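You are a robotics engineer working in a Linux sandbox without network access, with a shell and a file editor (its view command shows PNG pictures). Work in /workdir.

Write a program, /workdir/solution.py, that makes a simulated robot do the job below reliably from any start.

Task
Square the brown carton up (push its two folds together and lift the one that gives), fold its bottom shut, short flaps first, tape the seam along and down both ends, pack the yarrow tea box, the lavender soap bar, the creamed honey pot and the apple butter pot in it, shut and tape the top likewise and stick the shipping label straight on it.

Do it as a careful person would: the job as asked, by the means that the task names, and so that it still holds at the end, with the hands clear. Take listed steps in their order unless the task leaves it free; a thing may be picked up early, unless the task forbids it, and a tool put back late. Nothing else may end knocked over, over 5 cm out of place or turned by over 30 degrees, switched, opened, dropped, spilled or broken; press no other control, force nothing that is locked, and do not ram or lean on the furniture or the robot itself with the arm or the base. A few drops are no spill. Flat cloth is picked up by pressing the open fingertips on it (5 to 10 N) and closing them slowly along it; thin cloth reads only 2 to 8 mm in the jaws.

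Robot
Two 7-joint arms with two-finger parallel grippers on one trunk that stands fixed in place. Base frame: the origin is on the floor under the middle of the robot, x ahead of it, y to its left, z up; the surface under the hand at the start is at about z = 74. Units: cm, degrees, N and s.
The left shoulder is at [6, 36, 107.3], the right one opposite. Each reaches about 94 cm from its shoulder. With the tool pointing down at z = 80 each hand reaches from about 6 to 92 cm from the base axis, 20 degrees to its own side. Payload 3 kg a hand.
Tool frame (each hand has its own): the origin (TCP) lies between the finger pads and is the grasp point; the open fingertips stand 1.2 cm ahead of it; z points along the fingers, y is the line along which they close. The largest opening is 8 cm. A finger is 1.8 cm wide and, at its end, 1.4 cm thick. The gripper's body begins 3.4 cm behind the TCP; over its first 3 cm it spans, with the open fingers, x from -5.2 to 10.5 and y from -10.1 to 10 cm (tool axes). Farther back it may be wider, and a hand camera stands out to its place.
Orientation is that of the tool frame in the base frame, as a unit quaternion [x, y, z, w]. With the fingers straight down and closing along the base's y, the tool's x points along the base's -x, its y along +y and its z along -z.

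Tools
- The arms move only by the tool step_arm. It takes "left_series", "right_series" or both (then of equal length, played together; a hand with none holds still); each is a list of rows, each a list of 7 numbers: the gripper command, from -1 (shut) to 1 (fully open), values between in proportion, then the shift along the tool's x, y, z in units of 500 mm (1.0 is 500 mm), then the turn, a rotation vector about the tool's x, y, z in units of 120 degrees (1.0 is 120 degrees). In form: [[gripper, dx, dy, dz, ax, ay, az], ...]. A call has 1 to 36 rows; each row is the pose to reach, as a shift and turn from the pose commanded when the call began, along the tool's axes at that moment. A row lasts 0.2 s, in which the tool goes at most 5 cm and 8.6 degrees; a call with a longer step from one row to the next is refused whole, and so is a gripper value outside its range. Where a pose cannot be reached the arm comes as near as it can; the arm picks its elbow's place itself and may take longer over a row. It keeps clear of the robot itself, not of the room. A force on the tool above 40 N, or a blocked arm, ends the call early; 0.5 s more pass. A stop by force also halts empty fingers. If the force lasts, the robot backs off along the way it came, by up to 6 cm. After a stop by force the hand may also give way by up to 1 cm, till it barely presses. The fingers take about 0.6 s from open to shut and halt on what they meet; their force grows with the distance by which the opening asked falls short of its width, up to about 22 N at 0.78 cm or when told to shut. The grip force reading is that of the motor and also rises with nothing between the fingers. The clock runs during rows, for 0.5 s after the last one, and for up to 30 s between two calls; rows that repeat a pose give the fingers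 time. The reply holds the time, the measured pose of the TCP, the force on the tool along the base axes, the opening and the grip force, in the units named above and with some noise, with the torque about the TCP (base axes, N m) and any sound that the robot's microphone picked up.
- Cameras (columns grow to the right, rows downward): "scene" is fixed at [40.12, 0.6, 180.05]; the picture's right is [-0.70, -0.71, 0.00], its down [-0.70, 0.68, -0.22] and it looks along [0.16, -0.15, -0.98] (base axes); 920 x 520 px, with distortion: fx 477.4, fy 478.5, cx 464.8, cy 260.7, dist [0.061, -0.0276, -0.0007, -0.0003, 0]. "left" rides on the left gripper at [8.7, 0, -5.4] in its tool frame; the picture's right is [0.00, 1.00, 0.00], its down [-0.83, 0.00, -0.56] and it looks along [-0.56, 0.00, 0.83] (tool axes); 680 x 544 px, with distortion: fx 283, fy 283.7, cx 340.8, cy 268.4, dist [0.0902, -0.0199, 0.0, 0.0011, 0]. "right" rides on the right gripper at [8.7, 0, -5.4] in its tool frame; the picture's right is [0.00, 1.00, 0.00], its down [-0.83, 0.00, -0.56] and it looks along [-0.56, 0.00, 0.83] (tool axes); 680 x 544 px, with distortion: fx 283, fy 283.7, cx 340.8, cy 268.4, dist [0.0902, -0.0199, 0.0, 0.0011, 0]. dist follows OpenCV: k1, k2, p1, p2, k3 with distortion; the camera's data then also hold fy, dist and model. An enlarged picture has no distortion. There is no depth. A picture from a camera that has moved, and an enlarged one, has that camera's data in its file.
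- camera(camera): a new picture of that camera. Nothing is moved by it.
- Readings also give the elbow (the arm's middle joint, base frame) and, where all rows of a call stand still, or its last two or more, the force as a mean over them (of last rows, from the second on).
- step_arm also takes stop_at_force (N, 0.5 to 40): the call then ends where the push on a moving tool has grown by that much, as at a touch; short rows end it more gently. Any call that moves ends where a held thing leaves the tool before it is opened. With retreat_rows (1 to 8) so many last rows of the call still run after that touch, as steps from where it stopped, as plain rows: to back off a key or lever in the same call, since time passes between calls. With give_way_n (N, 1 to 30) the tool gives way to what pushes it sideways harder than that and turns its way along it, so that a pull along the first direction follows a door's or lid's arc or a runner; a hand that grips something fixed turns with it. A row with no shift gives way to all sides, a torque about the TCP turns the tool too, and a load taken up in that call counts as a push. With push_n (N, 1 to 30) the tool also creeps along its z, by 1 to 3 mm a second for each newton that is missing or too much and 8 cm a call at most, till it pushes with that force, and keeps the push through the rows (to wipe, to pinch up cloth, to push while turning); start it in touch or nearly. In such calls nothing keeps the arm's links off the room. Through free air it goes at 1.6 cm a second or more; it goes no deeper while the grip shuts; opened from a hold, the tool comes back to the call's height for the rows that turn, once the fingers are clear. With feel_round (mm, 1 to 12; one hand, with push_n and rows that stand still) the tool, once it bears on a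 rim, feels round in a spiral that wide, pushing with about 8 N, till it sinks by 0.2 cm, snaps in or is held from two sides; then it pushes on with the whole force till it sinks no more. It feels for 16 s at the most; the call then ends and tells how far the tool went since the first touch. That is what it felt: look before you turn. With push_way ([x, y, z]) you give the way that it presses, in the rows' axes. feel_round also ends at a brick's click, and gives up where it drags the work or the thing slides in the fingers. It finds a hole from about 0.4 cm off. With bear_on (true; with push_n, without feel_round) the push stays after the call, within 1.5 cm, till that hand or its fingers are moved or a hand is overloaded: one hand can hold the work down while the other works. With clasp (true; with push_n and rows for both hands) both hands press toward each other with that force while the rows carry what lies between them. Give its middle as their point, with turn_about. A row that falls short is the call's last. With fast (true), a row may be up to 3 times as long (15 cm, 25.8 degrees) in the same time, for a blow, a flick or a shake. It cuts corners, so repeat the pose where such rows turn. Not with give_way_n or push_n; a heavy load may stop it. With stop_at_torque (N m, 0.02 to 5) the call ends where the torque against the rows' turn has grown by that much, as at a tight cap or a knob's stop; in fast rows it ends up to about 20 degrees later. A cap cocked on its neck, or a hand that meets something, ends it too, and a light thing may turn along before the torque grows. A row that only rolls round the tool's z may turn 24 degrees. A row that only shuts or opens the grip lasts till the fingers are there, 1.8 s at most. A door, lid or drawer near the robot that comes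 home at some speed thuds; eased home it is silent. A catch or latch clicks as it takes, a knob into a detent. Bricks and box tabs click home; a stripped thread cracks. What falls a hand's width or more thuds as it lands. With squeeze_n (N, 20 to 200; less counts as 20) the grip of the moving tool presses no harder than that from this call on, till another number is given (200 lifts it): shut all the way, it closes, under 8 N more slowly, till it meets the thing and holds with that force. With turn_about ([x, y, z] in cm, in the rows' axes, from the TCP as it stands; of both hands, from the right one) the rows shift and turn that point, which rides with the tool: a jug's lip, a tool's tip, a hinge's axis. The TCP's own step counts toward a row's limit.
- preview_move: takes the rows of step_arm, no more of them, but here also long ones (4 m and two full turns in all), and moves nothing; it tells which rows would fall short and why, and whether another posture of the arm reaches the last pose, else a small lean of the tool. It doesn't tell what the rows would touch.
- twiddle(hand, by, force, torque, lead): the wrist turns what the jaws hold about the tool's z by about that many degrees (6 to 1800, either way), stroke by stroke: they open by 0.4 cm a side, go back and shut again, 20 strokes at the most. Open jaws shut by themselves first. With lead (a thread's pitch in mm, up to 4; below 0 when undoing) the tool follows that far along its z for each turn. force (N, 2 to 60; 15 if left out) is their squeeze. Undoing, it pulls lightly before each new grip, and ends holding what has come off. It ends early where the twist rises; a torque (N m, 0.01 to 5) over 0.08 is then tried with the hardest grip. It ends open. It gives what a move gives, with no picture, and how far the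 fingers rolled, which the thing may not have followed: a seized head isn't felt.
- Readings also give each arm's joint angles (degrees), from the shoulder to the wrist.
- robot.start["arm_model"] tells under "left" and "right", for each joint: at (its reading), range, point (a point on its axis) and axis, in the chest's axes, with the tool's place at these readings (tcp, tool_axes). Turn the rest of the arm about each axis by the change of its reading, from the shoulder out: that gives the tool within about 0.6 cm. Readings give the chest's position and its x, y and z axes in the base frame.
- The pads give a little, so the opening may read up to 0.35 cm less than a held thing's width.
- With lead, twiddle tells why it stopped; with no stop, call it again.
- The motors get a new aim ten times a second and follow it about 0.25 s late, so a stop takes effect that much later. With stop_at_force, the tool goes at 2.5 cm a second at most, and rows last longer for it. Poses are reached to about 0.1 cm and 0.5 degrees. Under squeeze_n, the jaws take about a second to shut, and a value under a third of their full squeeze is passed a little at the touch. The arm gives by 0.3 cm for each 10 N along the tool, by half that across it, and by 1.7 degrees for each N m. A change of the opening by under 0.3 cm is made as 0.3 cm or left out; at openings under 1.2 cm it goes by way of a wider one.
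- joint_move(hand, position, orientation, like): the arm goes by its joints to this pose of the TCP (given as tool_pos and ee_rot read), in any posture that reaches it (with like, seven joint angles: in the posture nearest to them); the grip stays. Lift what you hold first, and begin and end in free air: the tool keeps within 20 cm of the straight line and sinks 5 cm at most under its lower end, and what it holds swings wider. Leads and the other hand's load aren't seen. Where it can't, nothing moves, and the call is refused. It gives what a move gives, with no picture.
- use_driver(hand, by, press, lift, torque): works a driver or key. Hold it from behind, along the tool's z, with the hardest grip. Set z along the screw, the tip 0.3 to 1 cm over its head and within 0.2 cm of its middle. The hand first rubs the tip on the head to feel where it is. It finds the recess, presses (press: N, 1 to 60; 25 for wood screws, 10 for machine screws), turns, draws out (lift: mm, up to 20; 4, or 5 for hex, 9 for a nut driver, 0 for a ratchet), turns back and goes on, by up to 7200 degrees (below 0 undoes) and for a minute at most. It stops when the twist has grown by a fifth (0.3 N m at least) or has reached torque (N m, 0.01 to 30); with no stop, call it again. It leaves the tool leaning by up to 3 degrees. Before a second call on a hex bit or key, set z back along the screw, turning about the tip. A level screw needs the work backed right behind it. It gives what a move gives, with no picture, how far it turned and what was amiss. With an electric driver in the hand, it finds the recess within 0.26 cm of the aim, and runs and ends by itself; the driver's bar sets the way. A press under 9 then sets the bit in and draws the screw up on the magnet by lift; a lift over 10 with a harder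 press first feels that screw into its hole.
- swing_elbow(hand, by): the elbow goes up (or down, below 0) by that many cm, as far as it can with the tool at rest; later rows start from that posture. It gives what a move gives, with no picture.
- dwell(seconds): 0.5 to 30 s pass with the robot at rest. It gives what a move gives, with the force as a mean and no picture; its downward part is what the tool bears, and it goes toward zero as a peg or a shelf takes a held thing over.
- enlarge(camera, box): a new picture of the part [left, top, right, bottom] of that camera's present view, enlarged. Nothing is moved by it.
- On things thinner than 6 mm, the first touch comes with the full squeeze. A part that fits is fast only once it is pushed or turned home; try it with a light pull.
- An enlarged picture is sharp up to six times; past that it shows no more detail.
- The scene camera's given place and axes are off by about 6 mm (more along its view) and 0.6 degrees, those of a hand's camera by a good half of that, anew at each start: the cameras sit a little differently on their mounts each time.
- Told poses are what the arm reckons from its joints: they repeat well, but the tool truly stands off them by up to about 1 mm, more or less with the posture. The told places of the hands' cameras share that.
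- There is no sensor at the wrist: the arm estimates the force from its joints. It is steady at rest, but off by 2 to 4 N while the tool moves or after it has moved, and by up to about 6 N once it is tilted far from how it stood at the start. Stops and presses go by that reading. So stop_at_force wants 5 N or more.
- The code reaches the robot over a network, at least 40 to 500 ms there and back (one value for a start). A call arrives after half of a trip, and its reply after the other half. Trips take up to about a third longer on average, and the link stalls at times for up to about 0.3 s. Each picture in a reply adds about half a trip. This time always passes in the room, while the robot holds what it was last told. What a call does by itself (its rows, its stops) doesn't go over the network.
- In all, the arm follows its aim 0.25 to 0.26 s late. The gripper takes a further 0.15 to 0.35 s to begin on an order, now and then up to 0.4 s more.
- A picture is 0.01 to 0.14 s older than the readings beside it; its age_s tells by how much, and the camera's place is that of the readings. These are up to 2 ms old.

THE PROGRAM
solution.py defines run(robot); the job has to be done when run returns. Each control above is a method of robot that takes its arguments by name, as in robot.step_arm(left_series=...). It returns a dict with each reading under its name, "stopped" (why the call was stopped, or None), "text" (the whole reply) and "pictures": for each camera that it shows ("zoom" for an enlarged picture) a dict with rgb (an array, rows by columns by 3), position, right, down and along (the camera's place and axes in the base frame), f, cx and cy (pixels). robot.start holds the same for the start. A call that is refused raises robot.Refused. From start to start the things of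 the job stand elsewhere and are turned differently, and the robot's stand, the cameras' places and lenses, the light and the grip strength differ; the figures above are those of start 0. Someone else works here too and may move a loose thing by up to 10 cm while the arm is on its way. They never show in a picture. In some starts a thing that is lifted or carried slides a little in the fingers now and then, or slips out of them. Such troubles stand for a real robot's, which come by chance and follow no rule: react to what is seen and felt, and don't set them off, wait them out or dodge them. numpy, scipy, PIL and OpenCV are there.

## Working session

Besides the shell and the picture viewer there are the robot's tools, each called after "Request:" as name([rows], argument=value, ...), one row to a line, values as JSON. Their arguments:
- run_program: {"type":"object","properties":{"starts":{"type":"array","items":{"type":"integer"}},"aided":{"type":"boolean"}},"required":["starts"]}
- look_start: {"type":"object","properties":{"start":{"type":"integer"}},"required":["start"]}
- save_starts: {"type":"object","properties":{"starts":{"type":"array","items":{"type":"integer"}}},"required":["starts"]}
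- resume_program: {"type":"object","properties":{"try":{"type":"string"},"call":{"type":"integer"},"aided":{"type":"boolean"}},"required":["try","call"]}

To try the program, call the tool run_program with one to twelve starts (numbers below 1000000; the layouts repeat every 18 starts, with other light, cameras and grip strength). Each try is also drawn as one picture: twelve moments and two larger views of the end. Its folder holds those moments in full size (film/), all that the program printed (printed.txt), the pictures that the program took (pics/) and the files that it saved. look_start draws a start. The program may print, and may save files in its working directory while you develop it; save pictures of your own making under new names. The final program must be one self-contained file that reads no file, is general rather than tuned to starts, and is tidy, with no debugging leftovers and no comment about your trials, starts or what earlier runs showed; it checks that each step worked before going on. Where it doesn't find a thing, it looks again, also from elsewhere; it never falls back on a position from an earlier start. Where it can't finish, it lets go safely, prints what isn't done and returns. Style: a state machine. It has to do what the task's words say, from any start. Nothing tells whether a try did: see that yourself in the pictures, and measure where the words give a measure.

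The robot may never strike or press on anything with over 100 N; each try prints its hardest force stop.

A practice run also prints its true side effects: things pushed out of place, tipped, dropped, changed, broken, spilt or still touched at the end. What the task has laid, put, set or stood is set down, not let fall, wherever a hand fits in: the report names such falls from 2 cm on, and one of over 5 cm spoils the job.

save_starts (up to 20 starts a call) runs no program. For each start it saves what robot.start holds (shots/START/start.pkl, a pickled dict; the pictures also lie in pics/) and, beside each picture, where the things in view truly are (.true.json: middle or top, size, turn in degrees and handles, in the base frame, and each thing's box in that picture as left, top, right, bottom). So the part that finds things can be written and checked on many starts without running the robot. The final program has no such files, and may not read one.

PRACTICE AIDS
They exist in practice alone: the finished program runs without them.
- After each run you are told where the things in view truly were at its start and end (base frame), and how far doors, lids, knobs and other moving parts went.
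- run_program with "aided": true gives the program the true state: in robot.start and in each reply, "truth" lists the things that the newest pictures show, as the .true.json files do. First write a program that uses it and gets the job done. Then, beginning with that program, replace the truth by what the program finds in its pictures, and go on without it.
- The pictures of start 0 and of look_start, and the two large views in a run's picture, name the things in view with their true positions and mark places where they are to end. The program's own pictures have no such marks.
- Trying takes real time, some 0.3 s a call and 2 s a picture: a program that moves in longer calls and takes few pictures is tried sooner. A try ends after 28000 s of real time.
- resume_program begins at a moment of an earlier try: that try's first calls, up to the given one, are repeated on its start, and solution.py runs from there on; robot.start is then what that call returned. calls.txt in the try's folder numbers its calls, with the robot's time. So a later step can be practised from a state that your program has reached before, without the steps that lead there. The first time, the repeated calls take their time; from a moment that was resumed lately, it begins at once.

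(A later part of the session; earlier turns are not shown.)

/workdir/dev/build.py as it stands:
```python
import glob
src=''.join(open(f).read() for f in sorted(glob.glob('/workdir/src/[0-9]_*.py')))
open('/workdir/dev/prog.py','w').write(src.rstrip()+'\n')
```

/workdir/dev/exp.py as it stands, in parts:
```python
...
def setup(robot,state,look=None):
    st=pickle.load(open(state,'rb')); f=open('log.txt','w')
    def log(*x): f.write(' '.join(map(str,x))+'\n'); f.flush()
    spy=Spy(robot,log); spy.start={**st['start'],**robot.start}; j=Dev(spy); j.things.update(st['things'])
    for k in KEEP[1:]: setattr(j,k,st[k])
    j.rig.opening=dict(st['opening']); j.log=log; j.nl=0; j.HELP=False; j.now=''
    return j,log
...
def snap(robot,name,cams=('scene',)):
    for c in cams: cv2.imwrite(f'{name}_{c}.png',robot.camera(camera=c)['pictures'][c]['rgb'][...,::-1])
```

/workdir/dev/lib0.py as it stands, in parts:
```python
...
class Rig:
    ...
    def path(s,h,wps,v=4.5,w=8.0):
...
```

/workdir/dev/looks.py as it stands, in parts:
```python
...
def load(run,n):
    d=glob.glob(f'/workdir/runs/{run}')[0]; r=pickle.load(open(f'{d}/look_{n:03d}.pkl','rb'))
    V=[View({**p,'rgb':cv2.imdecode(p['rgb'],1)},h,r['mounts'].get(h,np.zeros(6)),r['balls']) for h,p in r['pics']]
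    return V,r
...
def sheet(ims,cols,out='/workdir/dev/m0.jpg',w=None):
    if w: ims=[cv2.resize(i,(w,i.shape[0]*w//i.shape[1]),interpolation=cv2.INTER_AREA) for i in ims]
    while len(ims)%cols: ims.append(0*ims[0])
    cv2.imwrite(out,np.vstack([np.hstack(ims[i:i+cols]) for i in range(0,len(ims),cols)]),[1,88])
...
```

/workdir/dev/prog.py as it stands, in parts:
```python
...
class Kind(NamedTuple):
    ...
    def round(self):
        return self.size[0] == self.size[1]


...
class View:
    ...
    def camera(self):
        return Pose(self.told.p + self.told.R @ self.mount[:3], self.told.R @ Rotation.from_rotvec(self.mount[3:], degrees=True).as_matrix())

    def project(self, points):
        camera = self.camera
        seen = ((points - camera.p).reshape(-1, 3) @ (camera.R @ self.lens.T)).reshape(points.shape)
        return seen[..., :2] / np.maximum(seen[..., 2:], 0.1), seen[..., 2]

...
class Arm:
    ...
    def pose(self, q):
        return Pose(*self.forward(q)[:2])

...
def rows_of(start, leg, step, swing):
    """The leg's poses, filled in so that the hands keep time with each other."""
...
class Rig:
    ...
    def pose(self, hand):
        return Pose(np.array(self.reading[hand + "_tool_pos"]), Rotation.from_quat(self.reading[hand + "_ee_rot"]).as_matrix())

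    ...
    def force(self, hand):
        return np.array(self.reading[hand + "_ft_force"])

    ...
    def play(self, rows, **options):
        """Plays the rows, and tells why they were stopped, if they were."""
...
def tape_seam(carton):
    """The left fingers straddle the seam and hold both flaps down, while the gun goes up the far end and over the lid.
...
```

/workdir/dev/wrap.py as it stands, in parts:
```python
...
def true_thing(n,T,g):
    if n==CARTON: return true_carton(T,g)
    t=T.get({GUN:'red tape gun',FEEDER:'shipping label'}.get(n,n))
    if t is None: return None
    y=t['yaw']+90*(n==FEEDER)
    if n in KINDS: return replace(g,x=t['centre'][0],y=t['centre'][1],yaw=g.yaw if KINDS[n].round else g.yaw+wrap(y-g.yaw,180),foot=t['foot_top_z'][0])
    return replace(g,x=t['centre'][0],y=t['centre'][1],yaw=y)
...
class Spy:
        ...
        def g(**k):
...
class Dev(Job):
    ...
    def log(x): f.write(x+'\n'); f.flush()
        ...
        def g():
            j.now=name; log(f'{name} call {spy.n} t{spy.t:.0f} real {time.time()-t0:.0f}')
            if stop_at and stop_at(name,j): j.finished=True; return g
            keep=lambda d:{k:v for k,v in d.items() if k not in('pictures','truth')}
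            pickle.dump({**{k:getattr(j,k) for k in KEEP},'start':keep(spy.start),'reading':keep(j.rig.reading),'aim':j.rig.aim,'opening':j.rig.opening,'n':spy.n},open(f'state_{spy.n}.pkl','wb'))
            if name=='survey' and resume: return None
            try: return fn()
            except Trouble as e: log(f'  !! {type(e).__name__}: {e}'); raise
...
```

```bash
cd /workdir; for s in 49 55; do echo == $s; grep -v '^    #' runs/055_start$s/log.txt | grep -v '  plan' | awk '/^  look/ && !/BAD|LOST/ {next} {print}' | cut -c1-150 | head -70; done
```

```text
== 49
survey call 0 t0 real 0
lay_out call 8 t12 real 142
make_room call 16 t56 real 190
make_room call 25 t72 real 216
make_room call 41 t99 real 267
open_up call 49 t114 real 287
square call 58 t139 real 329
stand call 69 t184 real 402
spread call 79 t216 real 459
fold_short call 92 t249 real 512
fold_long call 102 t282 real 572
tape call 113 t328 real 649
  !! Lost: a thing has slipped out of the fingers
recover call 138 t421 real 841
  find 27 carton bottom up sealed False seen 60.1 -21.5 20.4 88 55 96 77 85 | true 60.1 -21.5 20.7 89 90 90 90 90
tape call 147 t435 real 876
  look 28 carton seen 60.0 -21.5 20.9 88 54 96 79 81 | true 60.1 -21.5 20.7 88 90 90 90 90 | 6s BAD
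  look 29 carton seen 60.0 -21.4 20.8 88 53 95 79 75 | true 60.1 -21.5 20.7 89 90 90 90 90 | 8s BAD
inspect call 175 t548 real 1099
  find 31 carton bottom up sealed True seen 60.3 -21.5 21.4 88 | true 60.3 -21.6 21.4 88
turn call 188 t572 real 1147
spread call 199 t620 real 1234
pack call 210 t654 real 1291
pack call 227 t692 real 1358
pack call 245 t724 real 1414
  !! Lost: a thing has slipped out of the fingers
recover call 255 t742 real 1441
  find 44 carton upright sealed False seen 58.0 -18.3 59.4 92 -69 -1 -70 -0 | true 58.0 -18.3 59.3 92 -68 0 -70 -0
pack call 265 t758 real 1478
  look 47 creame seen 62.4 -20.7 161.9 74.3 | true 62.4 -20.9 149.2 74.3 | 4s BAD
pack call 283 t803 real 1551
fold_short call 300 t833 real 1606
fold_long call 312 t867 real 1664
  look 54 carton seen 60.9 -20.8 21.3 92 43 89 43 83 | true 60.9 -20.8 21.4 92 43 89 42 90 | 6s BAD
tape call 322 t910 real 1743
inspect call 350 t1009 real 1960
  find 58 carton upright sealed True seen 61.0 -20.8 21.3 92 | true 61.0 -20.8 21.4 92
stick call 364 t1035 real 2006
press call 381 t1080 real 2076
finish call 399 t1109 real 2121
end call 402 t1117 real 2128
== 55
survey call 0 t0 real 0
lay_out call 8 t10 real 140
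  !! Blocked: the yarrow tea box is in the way
make_room call 8 t10 real 140
lay_out call 26 t64 real 207
open_up call 35 t83 real 239
square call 43 t106 real 280
stand call 54 t149 real 345
spread call 64 t179 real 403
fold_short call 76 t209 real 454
fold_long call 86 t242 real 509
tape call 96 t286 real 583
inspect call 125 t384 real 786
  find 23 carton bottom up sealed True seen 57.5 -20.8 19.8 90 | true 57.4 -20.8 19.7 90
turn call 138 t407 real 833
spread call 149 t453 real 910
pack call 160 t486 real 975
pack call 179 t523 real 1042
  !! Trouble: the fingers came down on something
recover call 186 t534 real 1057
  find 33 carton upright sealed False seen 56.8 -21.0 50.8 90 -71 -1 -71 -0 | true 56.8 -21.0 50.5 90 -70 -0 -71 -0
pack call 197 t548 real 1089
pack call 214 t589 real 1154
pack call 232 t620 real 1210
  look 42 apple  seen 60.8 -24.5 173.4 78.4 | true 60.8 -24.5 140.7 78.4 | 4s BAD
fold_short call 250 t652 real 1269
fold_long call 260 t681 real 1326
tape call 270 t724 real 1404
  look 47 carton seen 57.0 -21.1 20.7 90 43 87 39 85 | true 57.0 -21.0 20.7 90 42 88 39 91 | 6s BAD
  !! Lost: a thing has slipped out of the fingers
recover call 296 t814 real 1605
  find 50 carton upright sealed False seen 57.1 -20.9 20.8 90 92 125 73 106 | true 57.1 -21.0 20.8 90 90 90 90 91
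  !! Lost: the tape gun is not in sight
recover call 305 t826 real 1638
  find 53 carton upright sealed False seen 57.1 -20.9 20.7 90 91 138 73 126 | true 57.1 -21.0 20.7 90 90 90 90 91
  !! Lost: the tape gun is not in sight
recover call 317 t850 real 1687
  find 56 carton upright sealed False seen 57.1 -21.0 20.6 90 91 126 73 112 | true 57.1 -21.0 20.7 90 90 90 90 91
  !! Lost: the tape gun is not in sight
recover call 329 t876 real 1738
  find 59 carton upright sealed False seen 57.1 -21.0 20.6 90 90 144 73 121 | true 57.1 -21.0 20.7 90 90 90 90 91
  !! Lost: the tape gun is not in sight
recover call 341 t902 real 1789
  find 62 carton upright sealed False seen 57.1 -21.0 20.7 90 91 132 73 98 | true 57.1 -21.0 20.7 90 90 90 90 91
  !! Lost: the tape gun is not in sight
recover call 353 t928 real 1841
  find 65 carton upright sealed False seen 57.1 -21.0 20.5 90 91 135 73 107 | true 57.1 -21.0 20.7 90 90 90 90 91
  !! Lost: the tape gun is not in sight
recover call 365 t954 real 1893
  find 68 carton upright sealed False seen 57.1 -21.0 20.6 90 91 133 73 133 | true 57.1 -21.0 20.7 90 90 90 90 91
  !! Lost: the tape gun is not in sight
recover call 377 t980 real 1945
  find 71 carton upright sealed False seen 57.1 -21.0 20.6 90 91 128 73 114 | true 57.1 -21.0 20.7 90 90 90 90 91
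  !! Lost: the tape gun is not in sight
recover call 389 t1007 real 1998
  find 74 carton upright sealed False seen 57.1 -21.0 20.6 90 91 139 73 131 | true 57.1 -21.0 20.7 90 90 90 90 91
  !! Lost: the tape gun is not in sight
recover call 401 t1035 real 2052
  find 77 carton upright sealed False seen 57.1 -21.0 20.6 90 89 131 90 103 | true 57.1 -21.0 20.7 90 90 90 90 91
  !! Lost: the tape gun is not in sight
recover call 413 t1064 real 2105
  find 80 carton upright sealed False seen 57.0 -21.0 20.7 90 89 129 90 105 | true 57.1 -21.0 20.7 90 90 90 90 91
  !! Lost: the tape gun is not in sight
recover call 425 t1090 real 2159
  find 83 carton upright sealed False seen 57.0 -21.0 20.7 90 90 127 91 104 | true 57.1 -21.0 20.7 90 90 90 90 91
  !! Lost: the tape gun is not in sight
finish call 437 t1117 real 2210
end call 439 t1134 real 2225
```

```bash
cd /workdir; cat dev/looks.py; python3 dev/looks.py 055_start47 19 20 
```

```text
import sys,pickle,time,glob; sys.path.insert(0,'/workdir/dev')
import build
from wrap import *
def load(run,n):
    d=glob.glob(f'/workdir/runs/{run}')[0]; r=pickle.load(open(f'{d}/look_{n:03d}.pkl','rb'))
    V=[View({**p,'rgb':cv2.imdecode(p['rgb'],1)},h,r['mounts'].get(h,np.zeros(6)),r['balls']) for h,p in r['pics']]
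    return V,r
def draw(view,things,others=(),scale=1):
    im=(cv2.cvtColor(view.lab,cv2.COLOR_Lab2BGR)*255).clip(0,255).astype(np.uint8); im[~view.clear]//=2
    im=cv2.resize(im,None,fx=scale,fy=scale,interpolation=cv2.INTER_CUBIC)
    bl=[b for t in things for b in t.shapes()]+list(others)
    for t in things:
        p,w=t.edges(); s=view.sees(p,bl)
        if not s.any(): continue
        m=view.nearest_edges(p[s],w[s],0.15)[2]
        for q,mm in zip(view.project(p[s])[0],m): cv2.circle(im,tuple(((q+.5)*scale-.5).round().astype(int).tolist()),1,(0,255,0) if mm>.3 else (255,0,255),-1)
    return im
def sheet(ims,cols,out='/workdir/dev/m0.jpg',w=None):
    if w: ims=[cv2.resize(i,(w,i.shape[0]*w//i.shape[1]),interpolation=cv2.INTER_AREA) for i in ims]
    while len(ims)%cols: ims.append(0*ims[0])
    cv2.imwrite(out,np.vstack([np.hstack(ims[i:i+cols]) for i in range(0,len(ims),cols)]),[1,88])
if __name__=='__main__':
    ims=[]
    for a in sys.argv[2:]:
        n,_,name=a.partition(':'); V,r=load(sys.argv[1],int(n)); name=[k for k in r['things'] if k.startswith(name or 'carton')][0]
        t=true_thing(name,r['T'],r['things'][name]) or r['things'][name]
        for v in V: im=draw(v,[t],shapes_of(r['things'],[name])); cv2.putText(im,f'{n} {v.hand}',(5,20),0,.7,(0,255,255),2); ims.append(im)
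    sheet(ims,4 if len(ims)>4 else 2,w=500 if len(ims)>4 else None)
```

View /workdir/dev/m0.jpg

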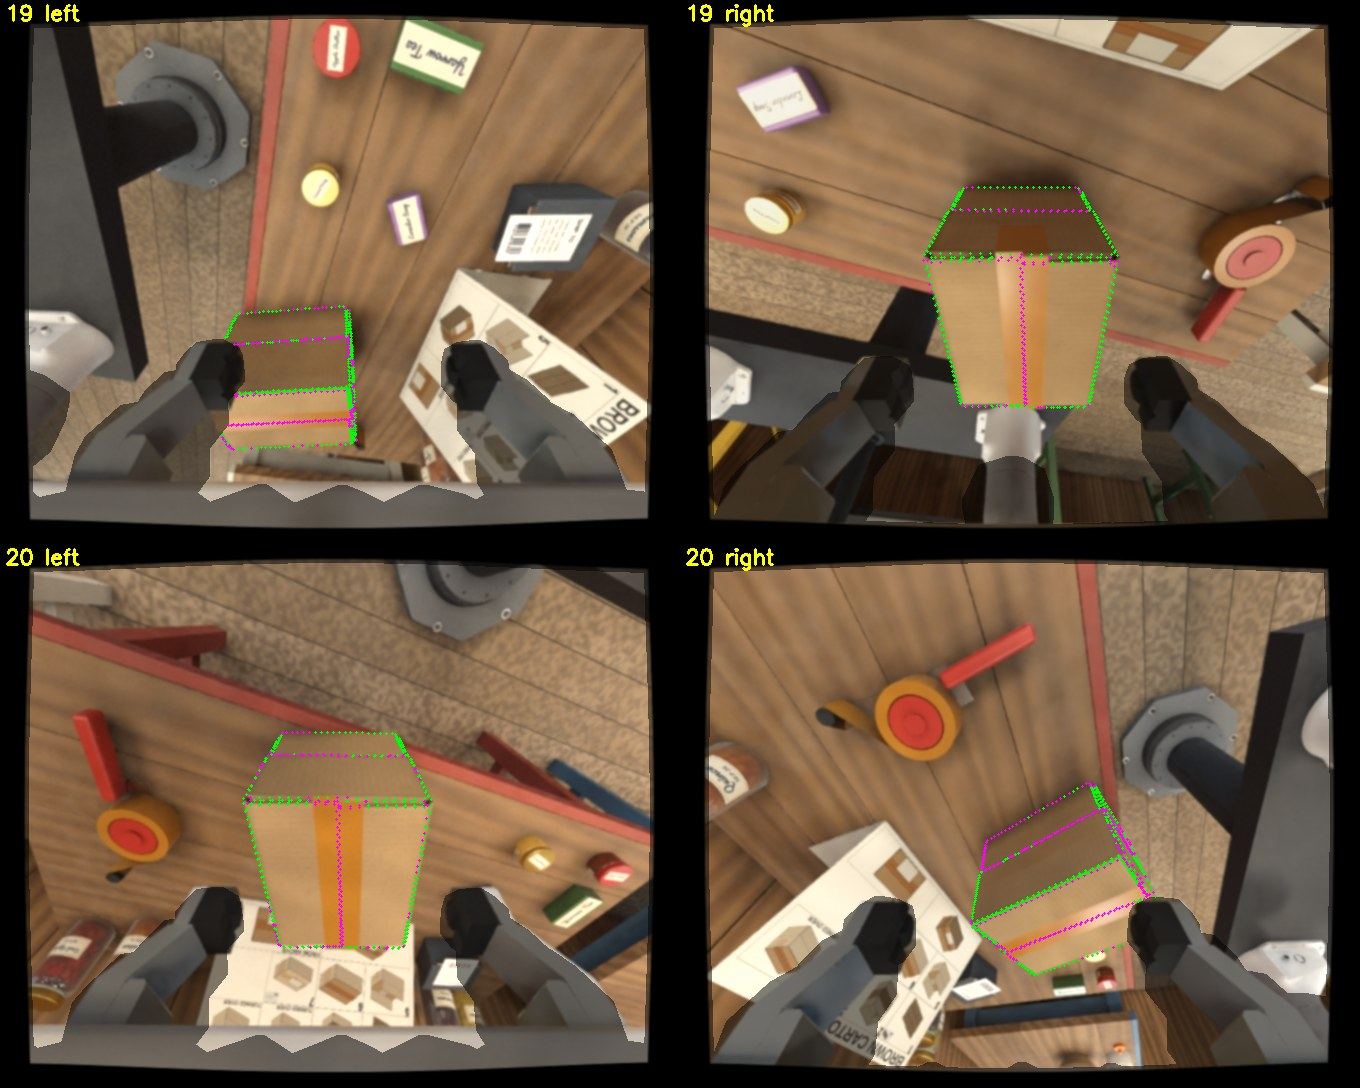

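```bash
cd /workdir; awk '/^tape call 79/,/^inspect call 107/' runs/055_start47/log.txt | grep '#' | cut -c5-130; echo; awk '/^tape call 96/,/^inspect call 125/' runs/055_start55/log.txt | grep '#' | tail -17| cut -c5-130; echo; awk '/^tape call 270/,/^recover call 296/' runs/055_start55/log.txt | grep '#' | tail -15| cut -c5-150; echo;  awk '/^tape call 113/,/^recover call 138/' runs/055_start49/log.txt | grep '#' | tail -15| cut -c5-150
```

```text
#80 t275 step_arm r4 lF[-1, 0, 1] w7.97 rF[0, 0, 2] w4.40  
#81 t278 joint_move right lF[-1, -1, 3] w7.97 rF[0, 0, 1] w4.40  
#82 t280 joint_move left lF[-1, 0, 0] w7.97 rF[0, 0, 1] w4.40  
#83 t284 joint_move left lF[-1, 0, 0] w7.97 rF[1, 1, 1] w4.40  
#84 t287 joint_move left lF[-1, 2, 0] w7.97 rF[1, 0, 1] w4.40  
#87 t291 step_arm r4 lF[-2, 2, 0] w7.97 rF[0, 1, 2] w4.40  
#88 t293 step_arm r8 lF[-2, 2, 0] w7.97 rF[-1, 1, 2] w4.40  
#89 t296 step_arm r4 lF[-2, 2, 0] w7.97 rF[0, 0, 2] w2.20  
#90 t299 step_arm r15 lF[-2, 1, 1] w7.97 rF[0, -2, -4] w2.20  
#91 t301 step_arm r4 lF[-2, 1, 0] w7.97 rF[-1, 0, -3] w2.20  
#92 t306 step_arm l21r21 lF[-2, 1, 0] w7.97 rF[0, -2, -5] w2.20  
#95 t317 step_arm l36r36 lF[-4, 2, 17] w7.84 rF[5, 0, -5] w2.23  heard: rip
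#96 t324 step_arm l36r36 lF[-2, 2, 0] w7.97 rF[0, 1, 5] w2.20  heard: rip, rip, rip
#97 t329 step_arm l20r20 lF[-1, -1, 2] w7.97 rF[0, 0, 5] w2.20  
#98 t331 step_arm l4 lF[-1, -1, 2] w3.97 rF[0, 0, 5] w2.20  
#99 t339 step_arm l36r36 lF[-3, -1, 11] w3.94 rF[1, 0, 4] w2.20  heard: rip, rip, rip
#100 t347 step_arm l36r36 lF[-3, -2, 11] w3.94 rF[0, -2, -4] w2.20  heard: rip, rip, rip
#101 t350 step_arm l13r13 lF[-2, -2, 11] w3.94 rF[-1, -1, -4] w2.20  
#102 t353 step_arm l10r10 lF[-1, -2, 11] w3.94 rF[-5, -4, -4] w2.20  heard: snap
#103 t358 step_arm l15r15 lF[-1, 0, 2] w3.97 rF[-1, -2, -5] w2.20  
#104 t365 step_arm r32 lF[-1, -2, 2] w3.97 rF[-1, 0, -3] w2.20  
#105 t368 step_arm r10 lF[-1, -2, 2] w3.97 rF[0, 0, 0] w2.20  
#106 t370 step_arm r4 lF[-1, -3, 2] w3.97 rF[0, 1, 2] w4.40  
#107 t372 step_arm r7 lF[-1, -2, 2] w3.97 rF[0, 1, 2] w4.40  

#107 t311 step_arm r4 lF[0, 0, 0] w8.00 rF[-1, 1, 0] w2.18  
#108 t315 step_arm r15 lF[0, 0, 1] w8.00 rF[-2, 2, -5] w2.18  
#109 t316 step_arm r4 lF[0, 0, 1] w8.00 rF[-2, 2, -6] w2.18  
#110 t321 step_arm l22r22 lF[1, 0, 0] w8.00 rF[-2, 1, -8] w2.18  
#113 t331 step_arm l36r36 lF[-3, -1, 20] w7.88 rF[3, 1, -7] w2.22  heard: rip
#114 t339 step_arm l36r36 lF[0, 0, 1] w8.00 rF[0, 2, 2] w2.18  heard: rip, rip, rip, rip
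#115 t343 step_arm l20r20 lF[1, -1, 0] w8.00 rF[-1, 2, 1] w2.18  
#116 t346 step_arm l4 lF[1, -1, 0] w4.02 rF[-1, 2, 1] w2.18  
#117 t354 step_arm l36r36 lF[0, -2, 9] w4.02 rF[0, 0, 1] w2.18  heard: rip, rip, rip
#118 t362 step_arm l36r36 lF[0, -2, 9] w4.02 rF[0, 0, -7] w2.18  heard: rip, rip, rip
#119 t365 step_arm l13r13 lF[1, -2, 9] w4.02 rF[-3, 1, -4] w2.18  heard: rip, rip
#120 t367 step_arm l10r10 lF[2, -2, 9] w4.02 rF[-5, -2, -8] w2.22  heard: snap
#121 t371 step_arm l15r15 lF[1, -1, 1] w4.02 rF[-3, 2, -7] w2.18  
#122 t378 step_arm r32 lF[0, -2, 0] w4.02 rF[-1, 0, -6] w2.18  
#123 t380 step_arm r10 lF[0, -2, 0] w4.02 rF[-1, 1, -2] w2.18  
#124 t382 step_arm r4 lF[0, -2, 0] w4.02 rF[-2, 0, -2] w4.41  
#125 t384 step_arm r7 lF[0, -2, 0] w4.02 rF[-1, 0, -3] w4.41  

#280 t746 step_arm r8 lF[-1, -1, 0] w8.00 rF[-1, 0, 0] w4.41  
#281 t749 step_arm r4 lF[-1, -1, 0] w8.00 rF[-1, 0, 0] w2.18  
#282 t752 step_arm r15 lF[-1, -1, 0] w8.00 rF[-1, 1, -6] w2.18  
#283 t754 step_arm r4 lF[-1, -1, 0] w8.00 rF[-1, 1, -4] w2.18  
#284 t758 step_arm l21r21 lF[0, -1, 0] w8.00 rF[-1, -1, -7] w2.18  
#287 t767 step_arm l36r36 lF[0, -1, 15] w7.88 rF[4, 2, -6] w2.22  heard: rip
#288 t775 step_arm l36r36 lF[0, -1, 0] w8.00 rF[-1, 0, -3] w2.18  heard: rip, snap, rip, rip
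#289 t780 step_arm l20r20 lF[1, 0, 0] w8.00 rF[0, 0, -3] w2.18  
#290 t782 step_arm l4 lF[1, 0, 0] w3.94 rF[0, 0, -3] w2.18  
#291 t790 step_arm l36r36 lF[2, -2, 6] w3.94 rF[-1, -1, 1] w2.18  heard: rip, rip, rip
#292 t798 step_arm l36r36 lF[2, -1, 7] w3.94 rF[0, 2, -6] w2.18  heard: rip, rip, rip
#293 t801 step_arm l13r13 lF[2, -1, 6] w3.94 rF[-3, 0, -7] w2.18  
#294 t804 step_arm l10r10 lF[2, -1, 7] w3.94 rF[-6, -2, -5] w2.18  heard: rip, snap
#295 t807 step_arm l15r15 lF[2, 0, 0] w3.94 rF[-1, -1, -8] w2.18  
#296 t814 step_arm r32 lF[1, 0, 0] w3.94 rF[-2, 1, -1] w0.00 stopped in row 30 (right hand): the held thing left the tool; the commanded pose is n

#122 t351 step_arm r8 lF[-4, 0, -3] w8.01 rF[-1, -1, 2] w4.40  
#123 t354 step_arm r4 lF[-4, 0, -3] w8.01 rF[-2, -1, 2] w2.19  
#124 t358 step_arm r15 lF[-2, 1, -3] w8.01 rF[1, 2, -2] w2.19  
#125 t359 step_arm r4 lF[-2, 1, -3] w8.01 rF[0, 1, -2] w2.19  
#126 t364 step_arm l21r21 lF[-3, 2, -2] w8.01 rF[2, 2, -2] w2.19  
#129 t375 step_arm l36r36 lF[-5, 0, 16] w7.92 rF[5, 4, -4] w2.19  heard: rip
#130 t383 step_arm l36r36 lF[-3, 1, -4] w8.01 rF[0, 3, 8] w2.19  heard: rip, rip, rip, rip
#131 t388 step_arm l21r21 lF[-3, 0, -1] w8.01 rF[-2, 2, 9] w2.19  
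#132 t391 step_arm l4 lF[-2, 1, -2] w3.98 rF[-1, 2, 9] w2.19  
#133 t399 step_arm l36r36 lF[-4, 0, 5] w3.96 rF[0, 2, 6] w2.19  heard: rip, rip, rip
#134 t406 step_arm l36r36 lF[-4, 0, 6] w3.98 rF[-1, 2, -1] w2.19  heard: rip, rip, rip
#135 t410 step_arm l13r13 lF[-2, 0, 5] w3.98 rF[-4, 0, -1] w2.19  heard: rip, rip
#136 t412 step_arm l10r10 lF[-2, 0, 5] w3.98 rF[-6, -2, 0] w2.19  heard: snap
#137 t416 step_arm l15r15 lF[-3, 0, -2] w3.98 rF[0, 0, -1] w2.19  
#138 t421 step_arm r32 lF[-3, 0, -2] w3.98 rF[-1, 1, 2] w0.00 stopped in row 23 (right hand): the held thing left the tool; the commanded pose is 
```

```bash
cd /workdir; cat > /tmp/v.py <<'EOF'
import sys; sys.path.insert(0,'/workdir/dev')
from looks import *
ims=[]
for run,n in [('055_start47',20),('055_start47',32),('055_start55',23),('055_start49',31),('055_start49',58),('055_start55',50)]:
    V,r=load(run,n); c=r['things'][CARTON]
    v=min(V,key=lambda v:np.linalg.norm(v.camera.p-c.at(-25,0,c.lid+20)))
    px=v.project(np.array([c.at(-12,0,c.lid)]))[0][0].astype(int)
    im=(cv2.cvtColor(v.lab,cv2.COLOR_Lab2BGR)*255).clip(0,255).astype(np.uint8)
    im=cv2.copyMakeBorder(im,120,120,120,120,0)[px[1]:px[1]+240,px[0]:px[0]+240]; im=cv2.resize(im,None,fx=1.6,fy=1.6); cv2.putText(im,f'{run[-2:]} {n}',(5,20),0,.7,(0,255,255),2); ims.append(im)
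sheet(ims,3)
EOF
python3 /tmp/v.py
```

```text
(no output)
```

View /workdir/dev/m0.jpg

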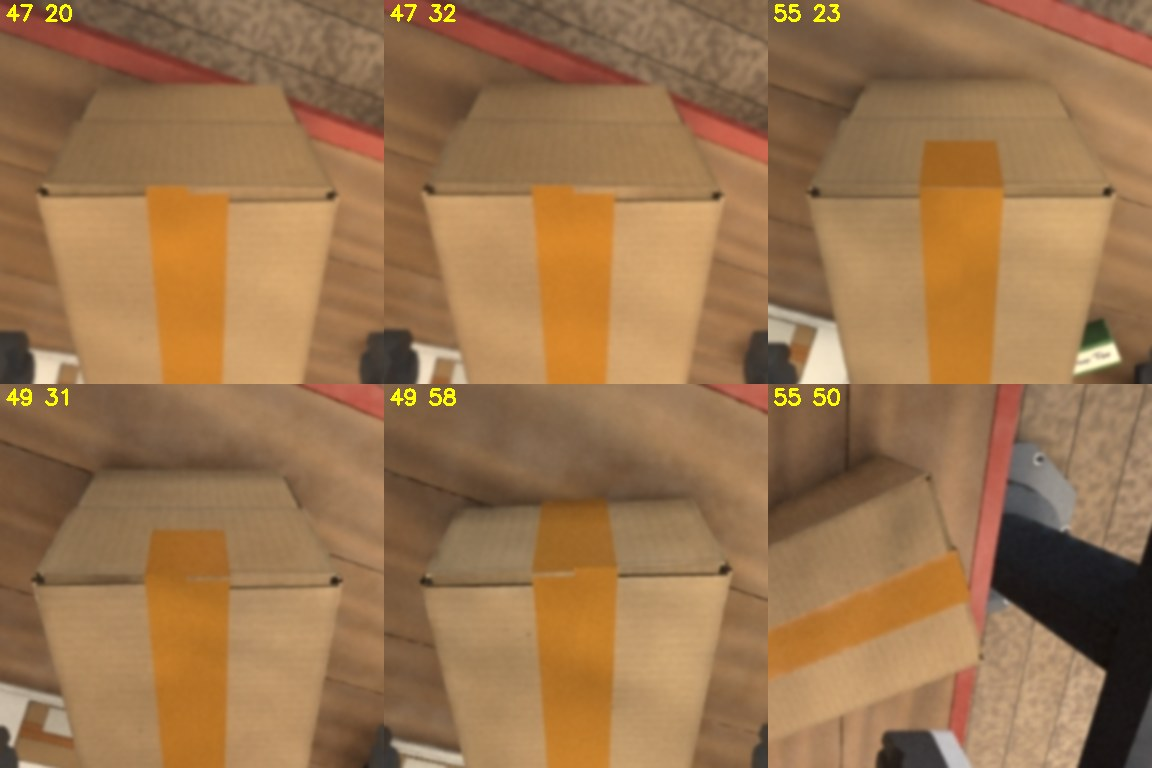

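```bash
cd /workdir; cat > /tmp/v.py <<'EOF'
import sys; sys.path.insert(0,'/workdir/dev')
from looks import *
ims=[]
def crop(v,p,label,h=120,s=1.6):
    px=v.project(np.array([p]))[0][0].astype(int)
    im=(cv2.cvtColor(v.lab,cv2.COLOR_Lab2BGR)*255).clip(0,255).astype(np.uint8)
    px=np.clip(px,0,[679,543])
    im=cv2.copyMakeBorder(im,h,h,h,h,0)[px[1]:px[1]+2*h,px[0]:px[0]+2*h]; im=cv2.resize(im,(384,384)); cv2.putText(im,label,(5,20),0,.7,(0,255,255),2); return im
for n in (51,52,53):
    V,r=load('055_start55',n); c=r['things'][CARTON]
    ims.append(crop(V[1],np.array([61,-65,77.]),f'55 {n}'))
V,r=load('055_start55',52); ims.append(crop(V[0],c.at(0,0,c.lid),'55 top',100)); ims.append(crop(V[1],c.at(0,0,c.lid),'55 top',100))
V,r=load('055_start49',27); ims.append(crop(V[1],np.array([54,-65,77.]),f'49'))
sheet(ims,3)
for run in('055_start49','055_start55','055_start47'):
    print(run,[l.strip()[:75] for l in open(f'/workdir/runs/{run}/log.txt') if 'tape g seen' in l][:3])
V,r=load('055_start55',53); print(r['T'].get('red tape gun'))
EOF
python3 /tmp/v.py
```

```text
055_start49 ['look 24 tape g seen 60.7 -59.5 10.4 | true 60.4 -59.6 10.0 | 6s', 'look 28 tape g seen 53.9 -65.7 -8.5 | true 53.6 -65.7 -9.0 | 6s', 'look 55 tape g seen 53.8 -65.6 -8.2 | true 53.6 -65.7 -9.0 | 5s']
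055_start55 ['look 20 tape g seen 60.7 -59.5 10.7 | true 60.4 -59.6 10.0 | 6s', 'look 47 tape g seen 60.8 -59.6 11.2 | true 60.5 -59.7 10.0 | 6s']
055_start47 ['look 17 tape g seen 65.7 -54.4 10.6 | true 65.4 -54.6 10.0 | 6s', 'look 21 tape g seen 65.7 -54.3 11.0 | true 65.4 -54.5 11.0 | 6s', 'look 25 tape g seen 65.7 -54.2 11.6 | true 65.3 -54.3 11.0 | 6s']
None
```

View /workdir/dev/m0.jpg

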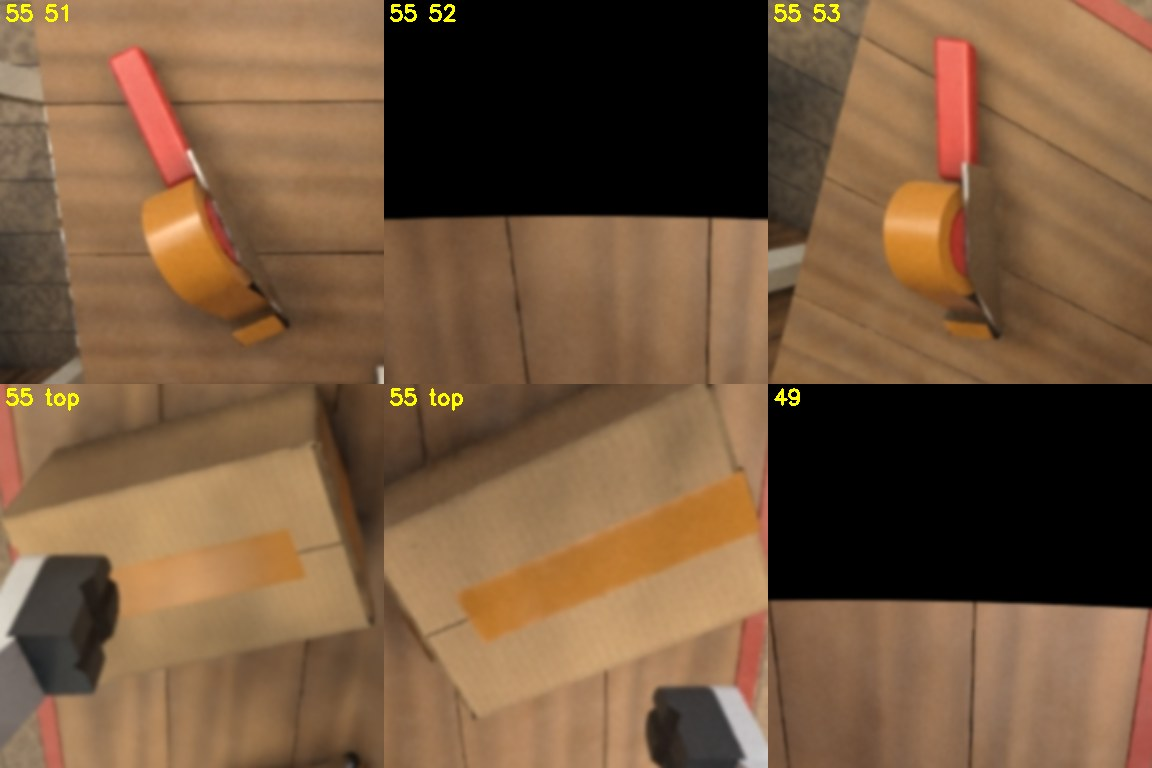

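```bash
cd /workdir; cat dev/exp.py; ls runs/055_start55/ | grep -v look_ | tr '\n' ' '; sed -n '270,297p' runs/055_start55/calls.txt | cut -c1-110 | head -30; python3 - <<'EOF'
import pickle
r=pickle.load(open('/workdir/runs/055_start55/look_047.pkl','rb')); print(r['T']['red tape gun'])
r=pickle.load(open('/workdir/runs/055_start55/look_048.pkl','rb')); print(r['T']['red tape gun'], r['call'])
r=pickle.load(open('/workdir/runs/055_start55/look_021.pkl','rb')); print(r['T']['red tape gun'], r['call'])
r=pickle.load(open('/workdir/runs/055_start55/look_051.pkl','rb')); print(r['T']['red tape gun'], r['call'])
EOF
```

```text
# experiments from a resumed moment
import sys,pickle; sys.path.insert(0,'/workdir/dev')
from wrap import *
def setup(robot,state,look=None):
    st=pickle.load(open(state,'rb')); f=open('log.txt','w')
    def log(*x): f.write(' '.join(map(str,x))+'\n'); f.flush()
    spy=Spy(robot,log); spy.start={**st['start'],**robot.start}; j=Dev(spy); j.things.update(st['things'])
    for k in KEEP[1:]: setattr(j,k,st[k])
    j.rig.opening=dict(st['opening']); j.log=log; j.nl=0; j.HELP=False; j.now=''
    return j,log
def angles(r): return ' '.join(f"{t['name'][13:].replace(' flap','').replace('bottom','b').replace('top','t')}:{t['now']:.0f}" for t in r.get('truth',[]) if 'now' in t and t['name'].startswith('brown'))
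def snap(robot,name,cams=('scene',)):
    for c in cams: cv2.imwrite(f'{name}_{c}.png',robot.camera(camera=c)['pictures'][c]['rgb'][...,::-1])
calls.txt film film.png log.txt pics printed.txt solution.py state_0.pkl state_125.pkl state_138.pkl state_149.pkl state_160.pkl state_179.pkl state_186.pkl state_197.pkl state_214.pkl state_232.pkl state_250.pkl state_26.pkl state_260.pkl state_270.pkl state_296.pkl state_305.pkl state_317.pkl state_329.pkl state_341.pkl state_35.pkl state_353.pkl state_365.pkl state_377.pkl state_389.pkl state_401.pkl state_413.pkl state_425.pkl state_43.pkl state_437.pkl state_54.pkl state_64.pkl state_76.pkl state_8.pkl state_86.pkl state_96.pkl 270 724.4 s camera
271 728.5 s step_arm
272 731.4 s joint_move
273 734.1 s joint_move
274 736.2 s joint_move
275 738.8 s joint_move
276 741.2 s joint_move
277 741.3 s camera
278 741.4 s camera
279 744.1 s step_arm
280 746.3 s step_arm
281 748.6 s step_arm
282 752.2 s step_arm
283 753.5 s step_arm
284 758.3 s step_arm
285 758.4 s camera
286 758.5 s camera
287 767.3 s step_arm
288 775.0 s step_arm
289 779.8 s step_arm
290 782.3 s step_arm
291 790.1 s step_arm
292 797.8 s step_arm
293 801.0 s step_arm
294 803.5 s step_arm
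295 807.3 s step_arm
296 813.8 s step_arm
297 815.7 s step_armTraceback (most recent call last):
  File "<stdin>", line 2, in <module>
ModuleNotFoundError: No module named 'prog'
```

```bash
cd /workdir; cat > /tmp/v.py <<'EOF'
import sys; sys.path.insert(0,'/workdir/dev')
from looks import *
ims=[]
for run,n in [('055_start55',21),('055_start55',48)]:
    V,r=load(run,n)
    for v in V:
        im=(cv2.cvtColor(v.lab,cv2.COLOR_Lab2BGR)*255).clip(0,255).astype(np.uint8); ims.append(im)
sheet(ims,2,w=600)
EOF
python3 /tmp/v.py
```

```text
(no output)
```

View /workdir/dev/m0.jpg

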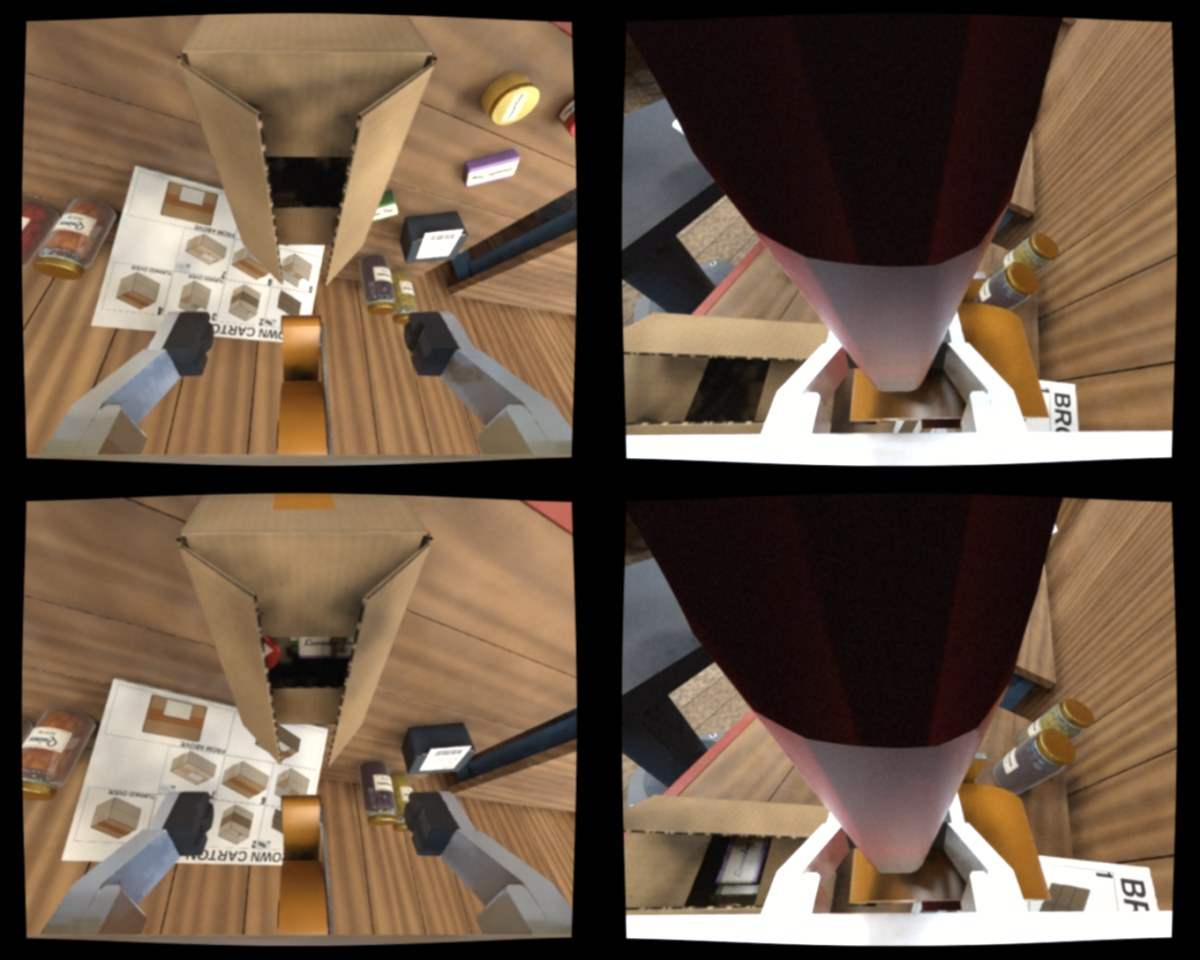

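```bash
cd /workdir; cat > solution.py <<'EOF'
import sys; sys.path.insert(0,'/workdir/dev')
from exp import *
def run(robot):
    j,log=setup(robot,'/workdir/runs/055_start55/state_270.pkl')
    r=pickle.load(open('/workdir/runs/055_start55/look_048.pkl','rb'))
    rig=j.rig; rig.opening={LEFT:OPEN,RIGHT:SHUT}; c=r['things'][CARTON]; j.things[CARTON]=c; gun=j.things.pop(GUN)
    j.robot.log=lambda x:None
    t=tape_seam(c); rig.aim={h:t.hover[0].poses[h][-1] for h in HANDS}
    def rep(tag):
        R=rig.reading; p=rig.pose(RIGHT); B=np.column_stack([c.ahead,c.aside,Z]); o=c.at(0,0,c.lid)
        a=rig.aim[RIGHT]; T={x['name']:x for x in R.get('truth',[])}; g=T.get('red tape gun')
        gs=np.round((np.array(g['centre'])-p.p)@p.R,1).tolist() if g else ''
        log(tag,'cmd',np.round((a.p+a.R@ROLLER-o)@B,1)[::2],'is',np.round((p.p+p.R@ROLLER-o)@B,1)[::2],'F',np.round(rig.force(RIGHT)@B,0),'M',np.round(np.array(R['right_moment'])@B,2)[1],'w',R['right_width'],'L',round(rig.force(LEFT)[2]),gs,[round(x['now']) for n,x in T.items() if n.endswith('k top flap') or n.endswith('nt top flap')],rig.sounds[7:]); rig.sounds=''
    rep('start')
    for k,leg in enumerate(t.far_half[:4]):
        rows=rows_of(rig.aim,leg,leg.step,leg.swing)
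        if k<3: rig.play(rows); rep(k); continue
        for i in range(0,len(rows[RIGHT]),3):
            rig.play({h:v[i:i+3] for h,v in rows.items()}); rep(i)
            if i in(15,18,21,24): snap(robot,f's{i}',('left','scene'))
    print(rig.reading['right_finger_force'],[x for x in rig.reading['truth'] if 'gun' in x['name']])
EOF
```

```text
(no output)
```

Request:
resume_program(try="055_start55", call=286, aided=true)

```text
start 55: the program ran to its end; ended at 783 s after 25 calls; force stops 0; side effects: order carton back top is still touched; order carton front top is still touched; order gun is still touched; picture: runs/056_start55/film.png
truly, at the start (base frame, cm): brown carton middle [51.5, -18.8, 74.2], turned -82.0 degrees; yarrow tea box middle [70.3, -6.6, 75.8], turned 137.0 degrees; brown carton inside top [47.1, -19.4, 82.8], turned -82.0 degrees; lavender soap bar middle [57.5, 16.4, 75.3], turned -48.0 degrees; creamed honey pot middle [46.9, 6.4, 76.0], turned -151.0 degrees; apple butter pot middle [44.4, 19.4, 76.0], turned -18.0 degrees; shipping label middle [74.9, 18.7, 81.5], turned -59.0 degrees; brown carton back top flap middle [63.3, -34.2, 75.2], turned to 0.0 degrees (shut 90.0, open 0.0); brown carton back wall middle [54.0, -35.6, 75.2], turned to 178.0 degrees (shut 90.0, open 0.0); brown carton front top flap middle [60.8, -17.4, 74.2], turned to 0.0 degrees (shut 90.0, open 0.0); brown carton left top flap middle [59.9, -14.0, 74.9], turned to 0.0 degrees (shut 90.0, open 0.0); brown carton left wall middle [51.0, -15.3, 74.9], turned to 2.0 degrees (shut 90.0, open 0.0); brown carton back bottom flap middle [44.7, -37.0, 75.2], turned to 0.0 degrees (shut 90.0, open 0.0); brown carton front bottom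 flap middle [42.2, -20.2, 74.2], turned to 0.0 degrees (shut 90.0, open 0.0); brown carton left bottom flap middle [42.1, -16.6, 74.9], turned to 0.0 degrees (shut 90.0, open 0.0); carton leaflet middle [91.0, -26.4, 87.3], turned -93.0 degrees
truly, at the end (base frame, cm): brown carton middle [53.9, -12.9, 79.2], turned 21.0 degrees; lavender soap bar middle [55.9, -17.8, 79.2], turned 111.0 degrees; shipping label middle [74.9, 18.7, 81.5], turned -59.0 degrees; brown carton left top flap middle [49.7, -23.8, 83.8], turned to 90.9 degrees (shut 90.0, open 0.0); red tape gun middle [61.6, -19.3, 100.6], turned 16.0 degrees; brown carton left wall middle [45.6, -25.3, 79.2], turned to 89.8 degrees (shut 90.0, open 0.0); brown carton back top flap middle [58.6, -25.1, 84.3], turned to 90.3 degrees (shut 90.0, open 0.0); brown carton front top flap middle [55.5, -16.9, 84.3], turned to 90.3 degrees (shut 90.0, open 0.0); brown carton left bottom flap middle [49.7, -23.8, 74.5], turned to 89.7 degrees (shut 90.0, open 0.0); brown carton back wall middle [60.1, -29.1, 79.2], turned to 90.2 degrees (shut 90.0, open 0.0); brown carton right top flap middle [64.4, -18.2, 83.9], turned to 90.1 degrees (shut 90.0, open 0.0); brown carton right wall middle [68.4, -16.7, 79.2], turned to 89.8 degrees (shut 90.0, open 0.0); carton leaflet middle [91.0, -26.4, 87.3], turned -93.0 degrees
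truly, parts that move: brown carton back top flap turns from 90 (shut) to 0 (open) degrees: 0 at the start, -119.6 to 90.3 on the way, 90.3 at the end; brown carton back wall turns from 90 (shut) to 0 (open) degrees: 178 at the start, 45 to 178 on the way, 90.2 at the end; brown carton front top flap turns from 90 (shut) to 0 (open) degrees: 0 at the start, -121.3 to 90.3 on the way, 90.3 at the end; brown carton left top flap turns from 90 (shut) to 0 (open) degrees: 0 at the start, 0 to 150.4 on the way, 90.9 at the end; brown carton left wall turns from 90 (shut) to 0 (open) degrees: 2 at the start, 2 to 135 on the way, 89.8 at the end; brown carton back bottom flap turns from 90 (shut) to 0 (open) degrees: 0 at the start, -116.3 to 90.3 on the way, 90 at the end; brown carton front bottom flap turns from 90 (shut) to 0 (open) degrees: 0 at the start, -119.5 to 90.3 on the way, 90 at the end; brown carton left bottom flap turns from 90 (shut) to 0 (open) degrees: 0 at the start, 0 to 147.7 on the way, 89.7 at the end
27.1 [{'name': 'red tape gun', 'centre': [61.6, -19.3, 100.6], 'size': [30.7, 12.5, 5.8], 'yaw': 16.0, 'tilt': 89, 'foot_top_z': [84.2, 117.0], 'handles': [[58.0, -20.5, 109.3]]}]
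```

```bash
cd /workdir; cat runs/056*/log.txt
```

```text
start cmd [15. 10.] is [15. 10.] F [-1.  0. -7.] M 0.34 w 2.18 L 0 [-3.1, 1.7, 1.0] [39, 42] 
0 cmd [15.  6.] is [15.  6.] F [ 1.  2. -7.] M 0.33 w 2.18 L 1 [-3.2, 1.8, 1.0] [39, 42] 
1 cmd [15.  6.] is [15.   6.1] F [ 1.  1. -7.] M 0.31 w 2.18 L 15 [-3.1, 1.8, 1.1] [90, 90] 
2 cmd [14.7 -5. ] is [14.8 -5. ] F [-1.  1. -7.] M 0.22 w 2.18 L 16 [-3.1, 1.8, 1.1] [90, 90] 
0 cmd [13.5 -5. ] is [13.9 -4.9] F [ 4.  0. -7.] M -0.31 w 2.18 L 15 [-3.1, 1.7, 1.1] [90, 90] 
3 cmd [12.7 -4.6] is [13.4 -4.4] F [ 4. -1. -6.] M -0.69 w 2.22 L 16 [-3.1, 1.8, 1.0] [90, 90] rip
6 cmd [12.6 -3.3] is [13.4 -3.2] F [ 6.  1. -6.] M -0.57 w 2.22 L 15 [-3.1, 1.9, 1.0] [90, 90] 
9 cmd [12.6 -2. ] is [13.3 -1.9] F [ 4.  0. -6.] M -0.57 w 2.26 L 15 [-3.0, 1.9, 1.0] [90, 90] rip
12 cmd [12.7 -0.7] is [13.2 -0.5] F [ 4.  1. -6.] M -0.17 w 2.26 L 15 [-3.1, 1.8, 1.1] [90, 90] 
15 cmd [12.8  0.4] is [12.8  0.5] F [ 0.  1. -5.] M 0.26 w 2.18 L 15 [-3.1, 1.8, 1.1] [90, 90] 
18 cmd [12.6  1. ] is [12.6  1. ] F [-1.  1. -7.] M 0.26 w 2.18 L 16 [-3.2, 1.8, 1.0] [90, 90] 
21 cmd [11.9  1.2] is [11.9  1.3] F [-0. -0. -7.] M 0.25 w 2.18 L 15 [-3.1, 1.7, 1.0] [90, 90] 
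24 cmd [11.3  0.6] is [11.3  0.7] F [ 1. -1. -5.] M 0.32 w 2.18 L 15 [-3.2, 1.7, 1.1] [90, 90] 
27 cmd [9.7 0.6] is [9.8 0.7] F [-1.  2. -2.] M 0.17 w 2.18 L 15 [-3.2, 1.7, 1.1] [90, 90] 
30 cmd [8.2 0.6] is [8.1 0.7] F [ 1.  0. -4.] M 0.2 w 2.18 L 15 [-3.2, 1.7, 1.1] [90, 90] rip
33 cmd [6.6 0.6] is [6.6 0.6] F [-0.  0. -2.] M 0.23 w 2.18 L 15 [-3.1, 1.7, 1.1] [90, 90] 
36 cmd [5.1 0.6] is [5.1 0.7] F [-1. -0. -3.] M 0.26 w 2.18 L 15 [-3.2, 1.8, 1.0] [90, 90] rip
39 cmd [3.5 0.6] is [3.5 0.7] F [ 0.  1. -4.] M 0.12 w 2.18 L 15 [-3.2, 1.7, 1.1] [90, 90] rip
```

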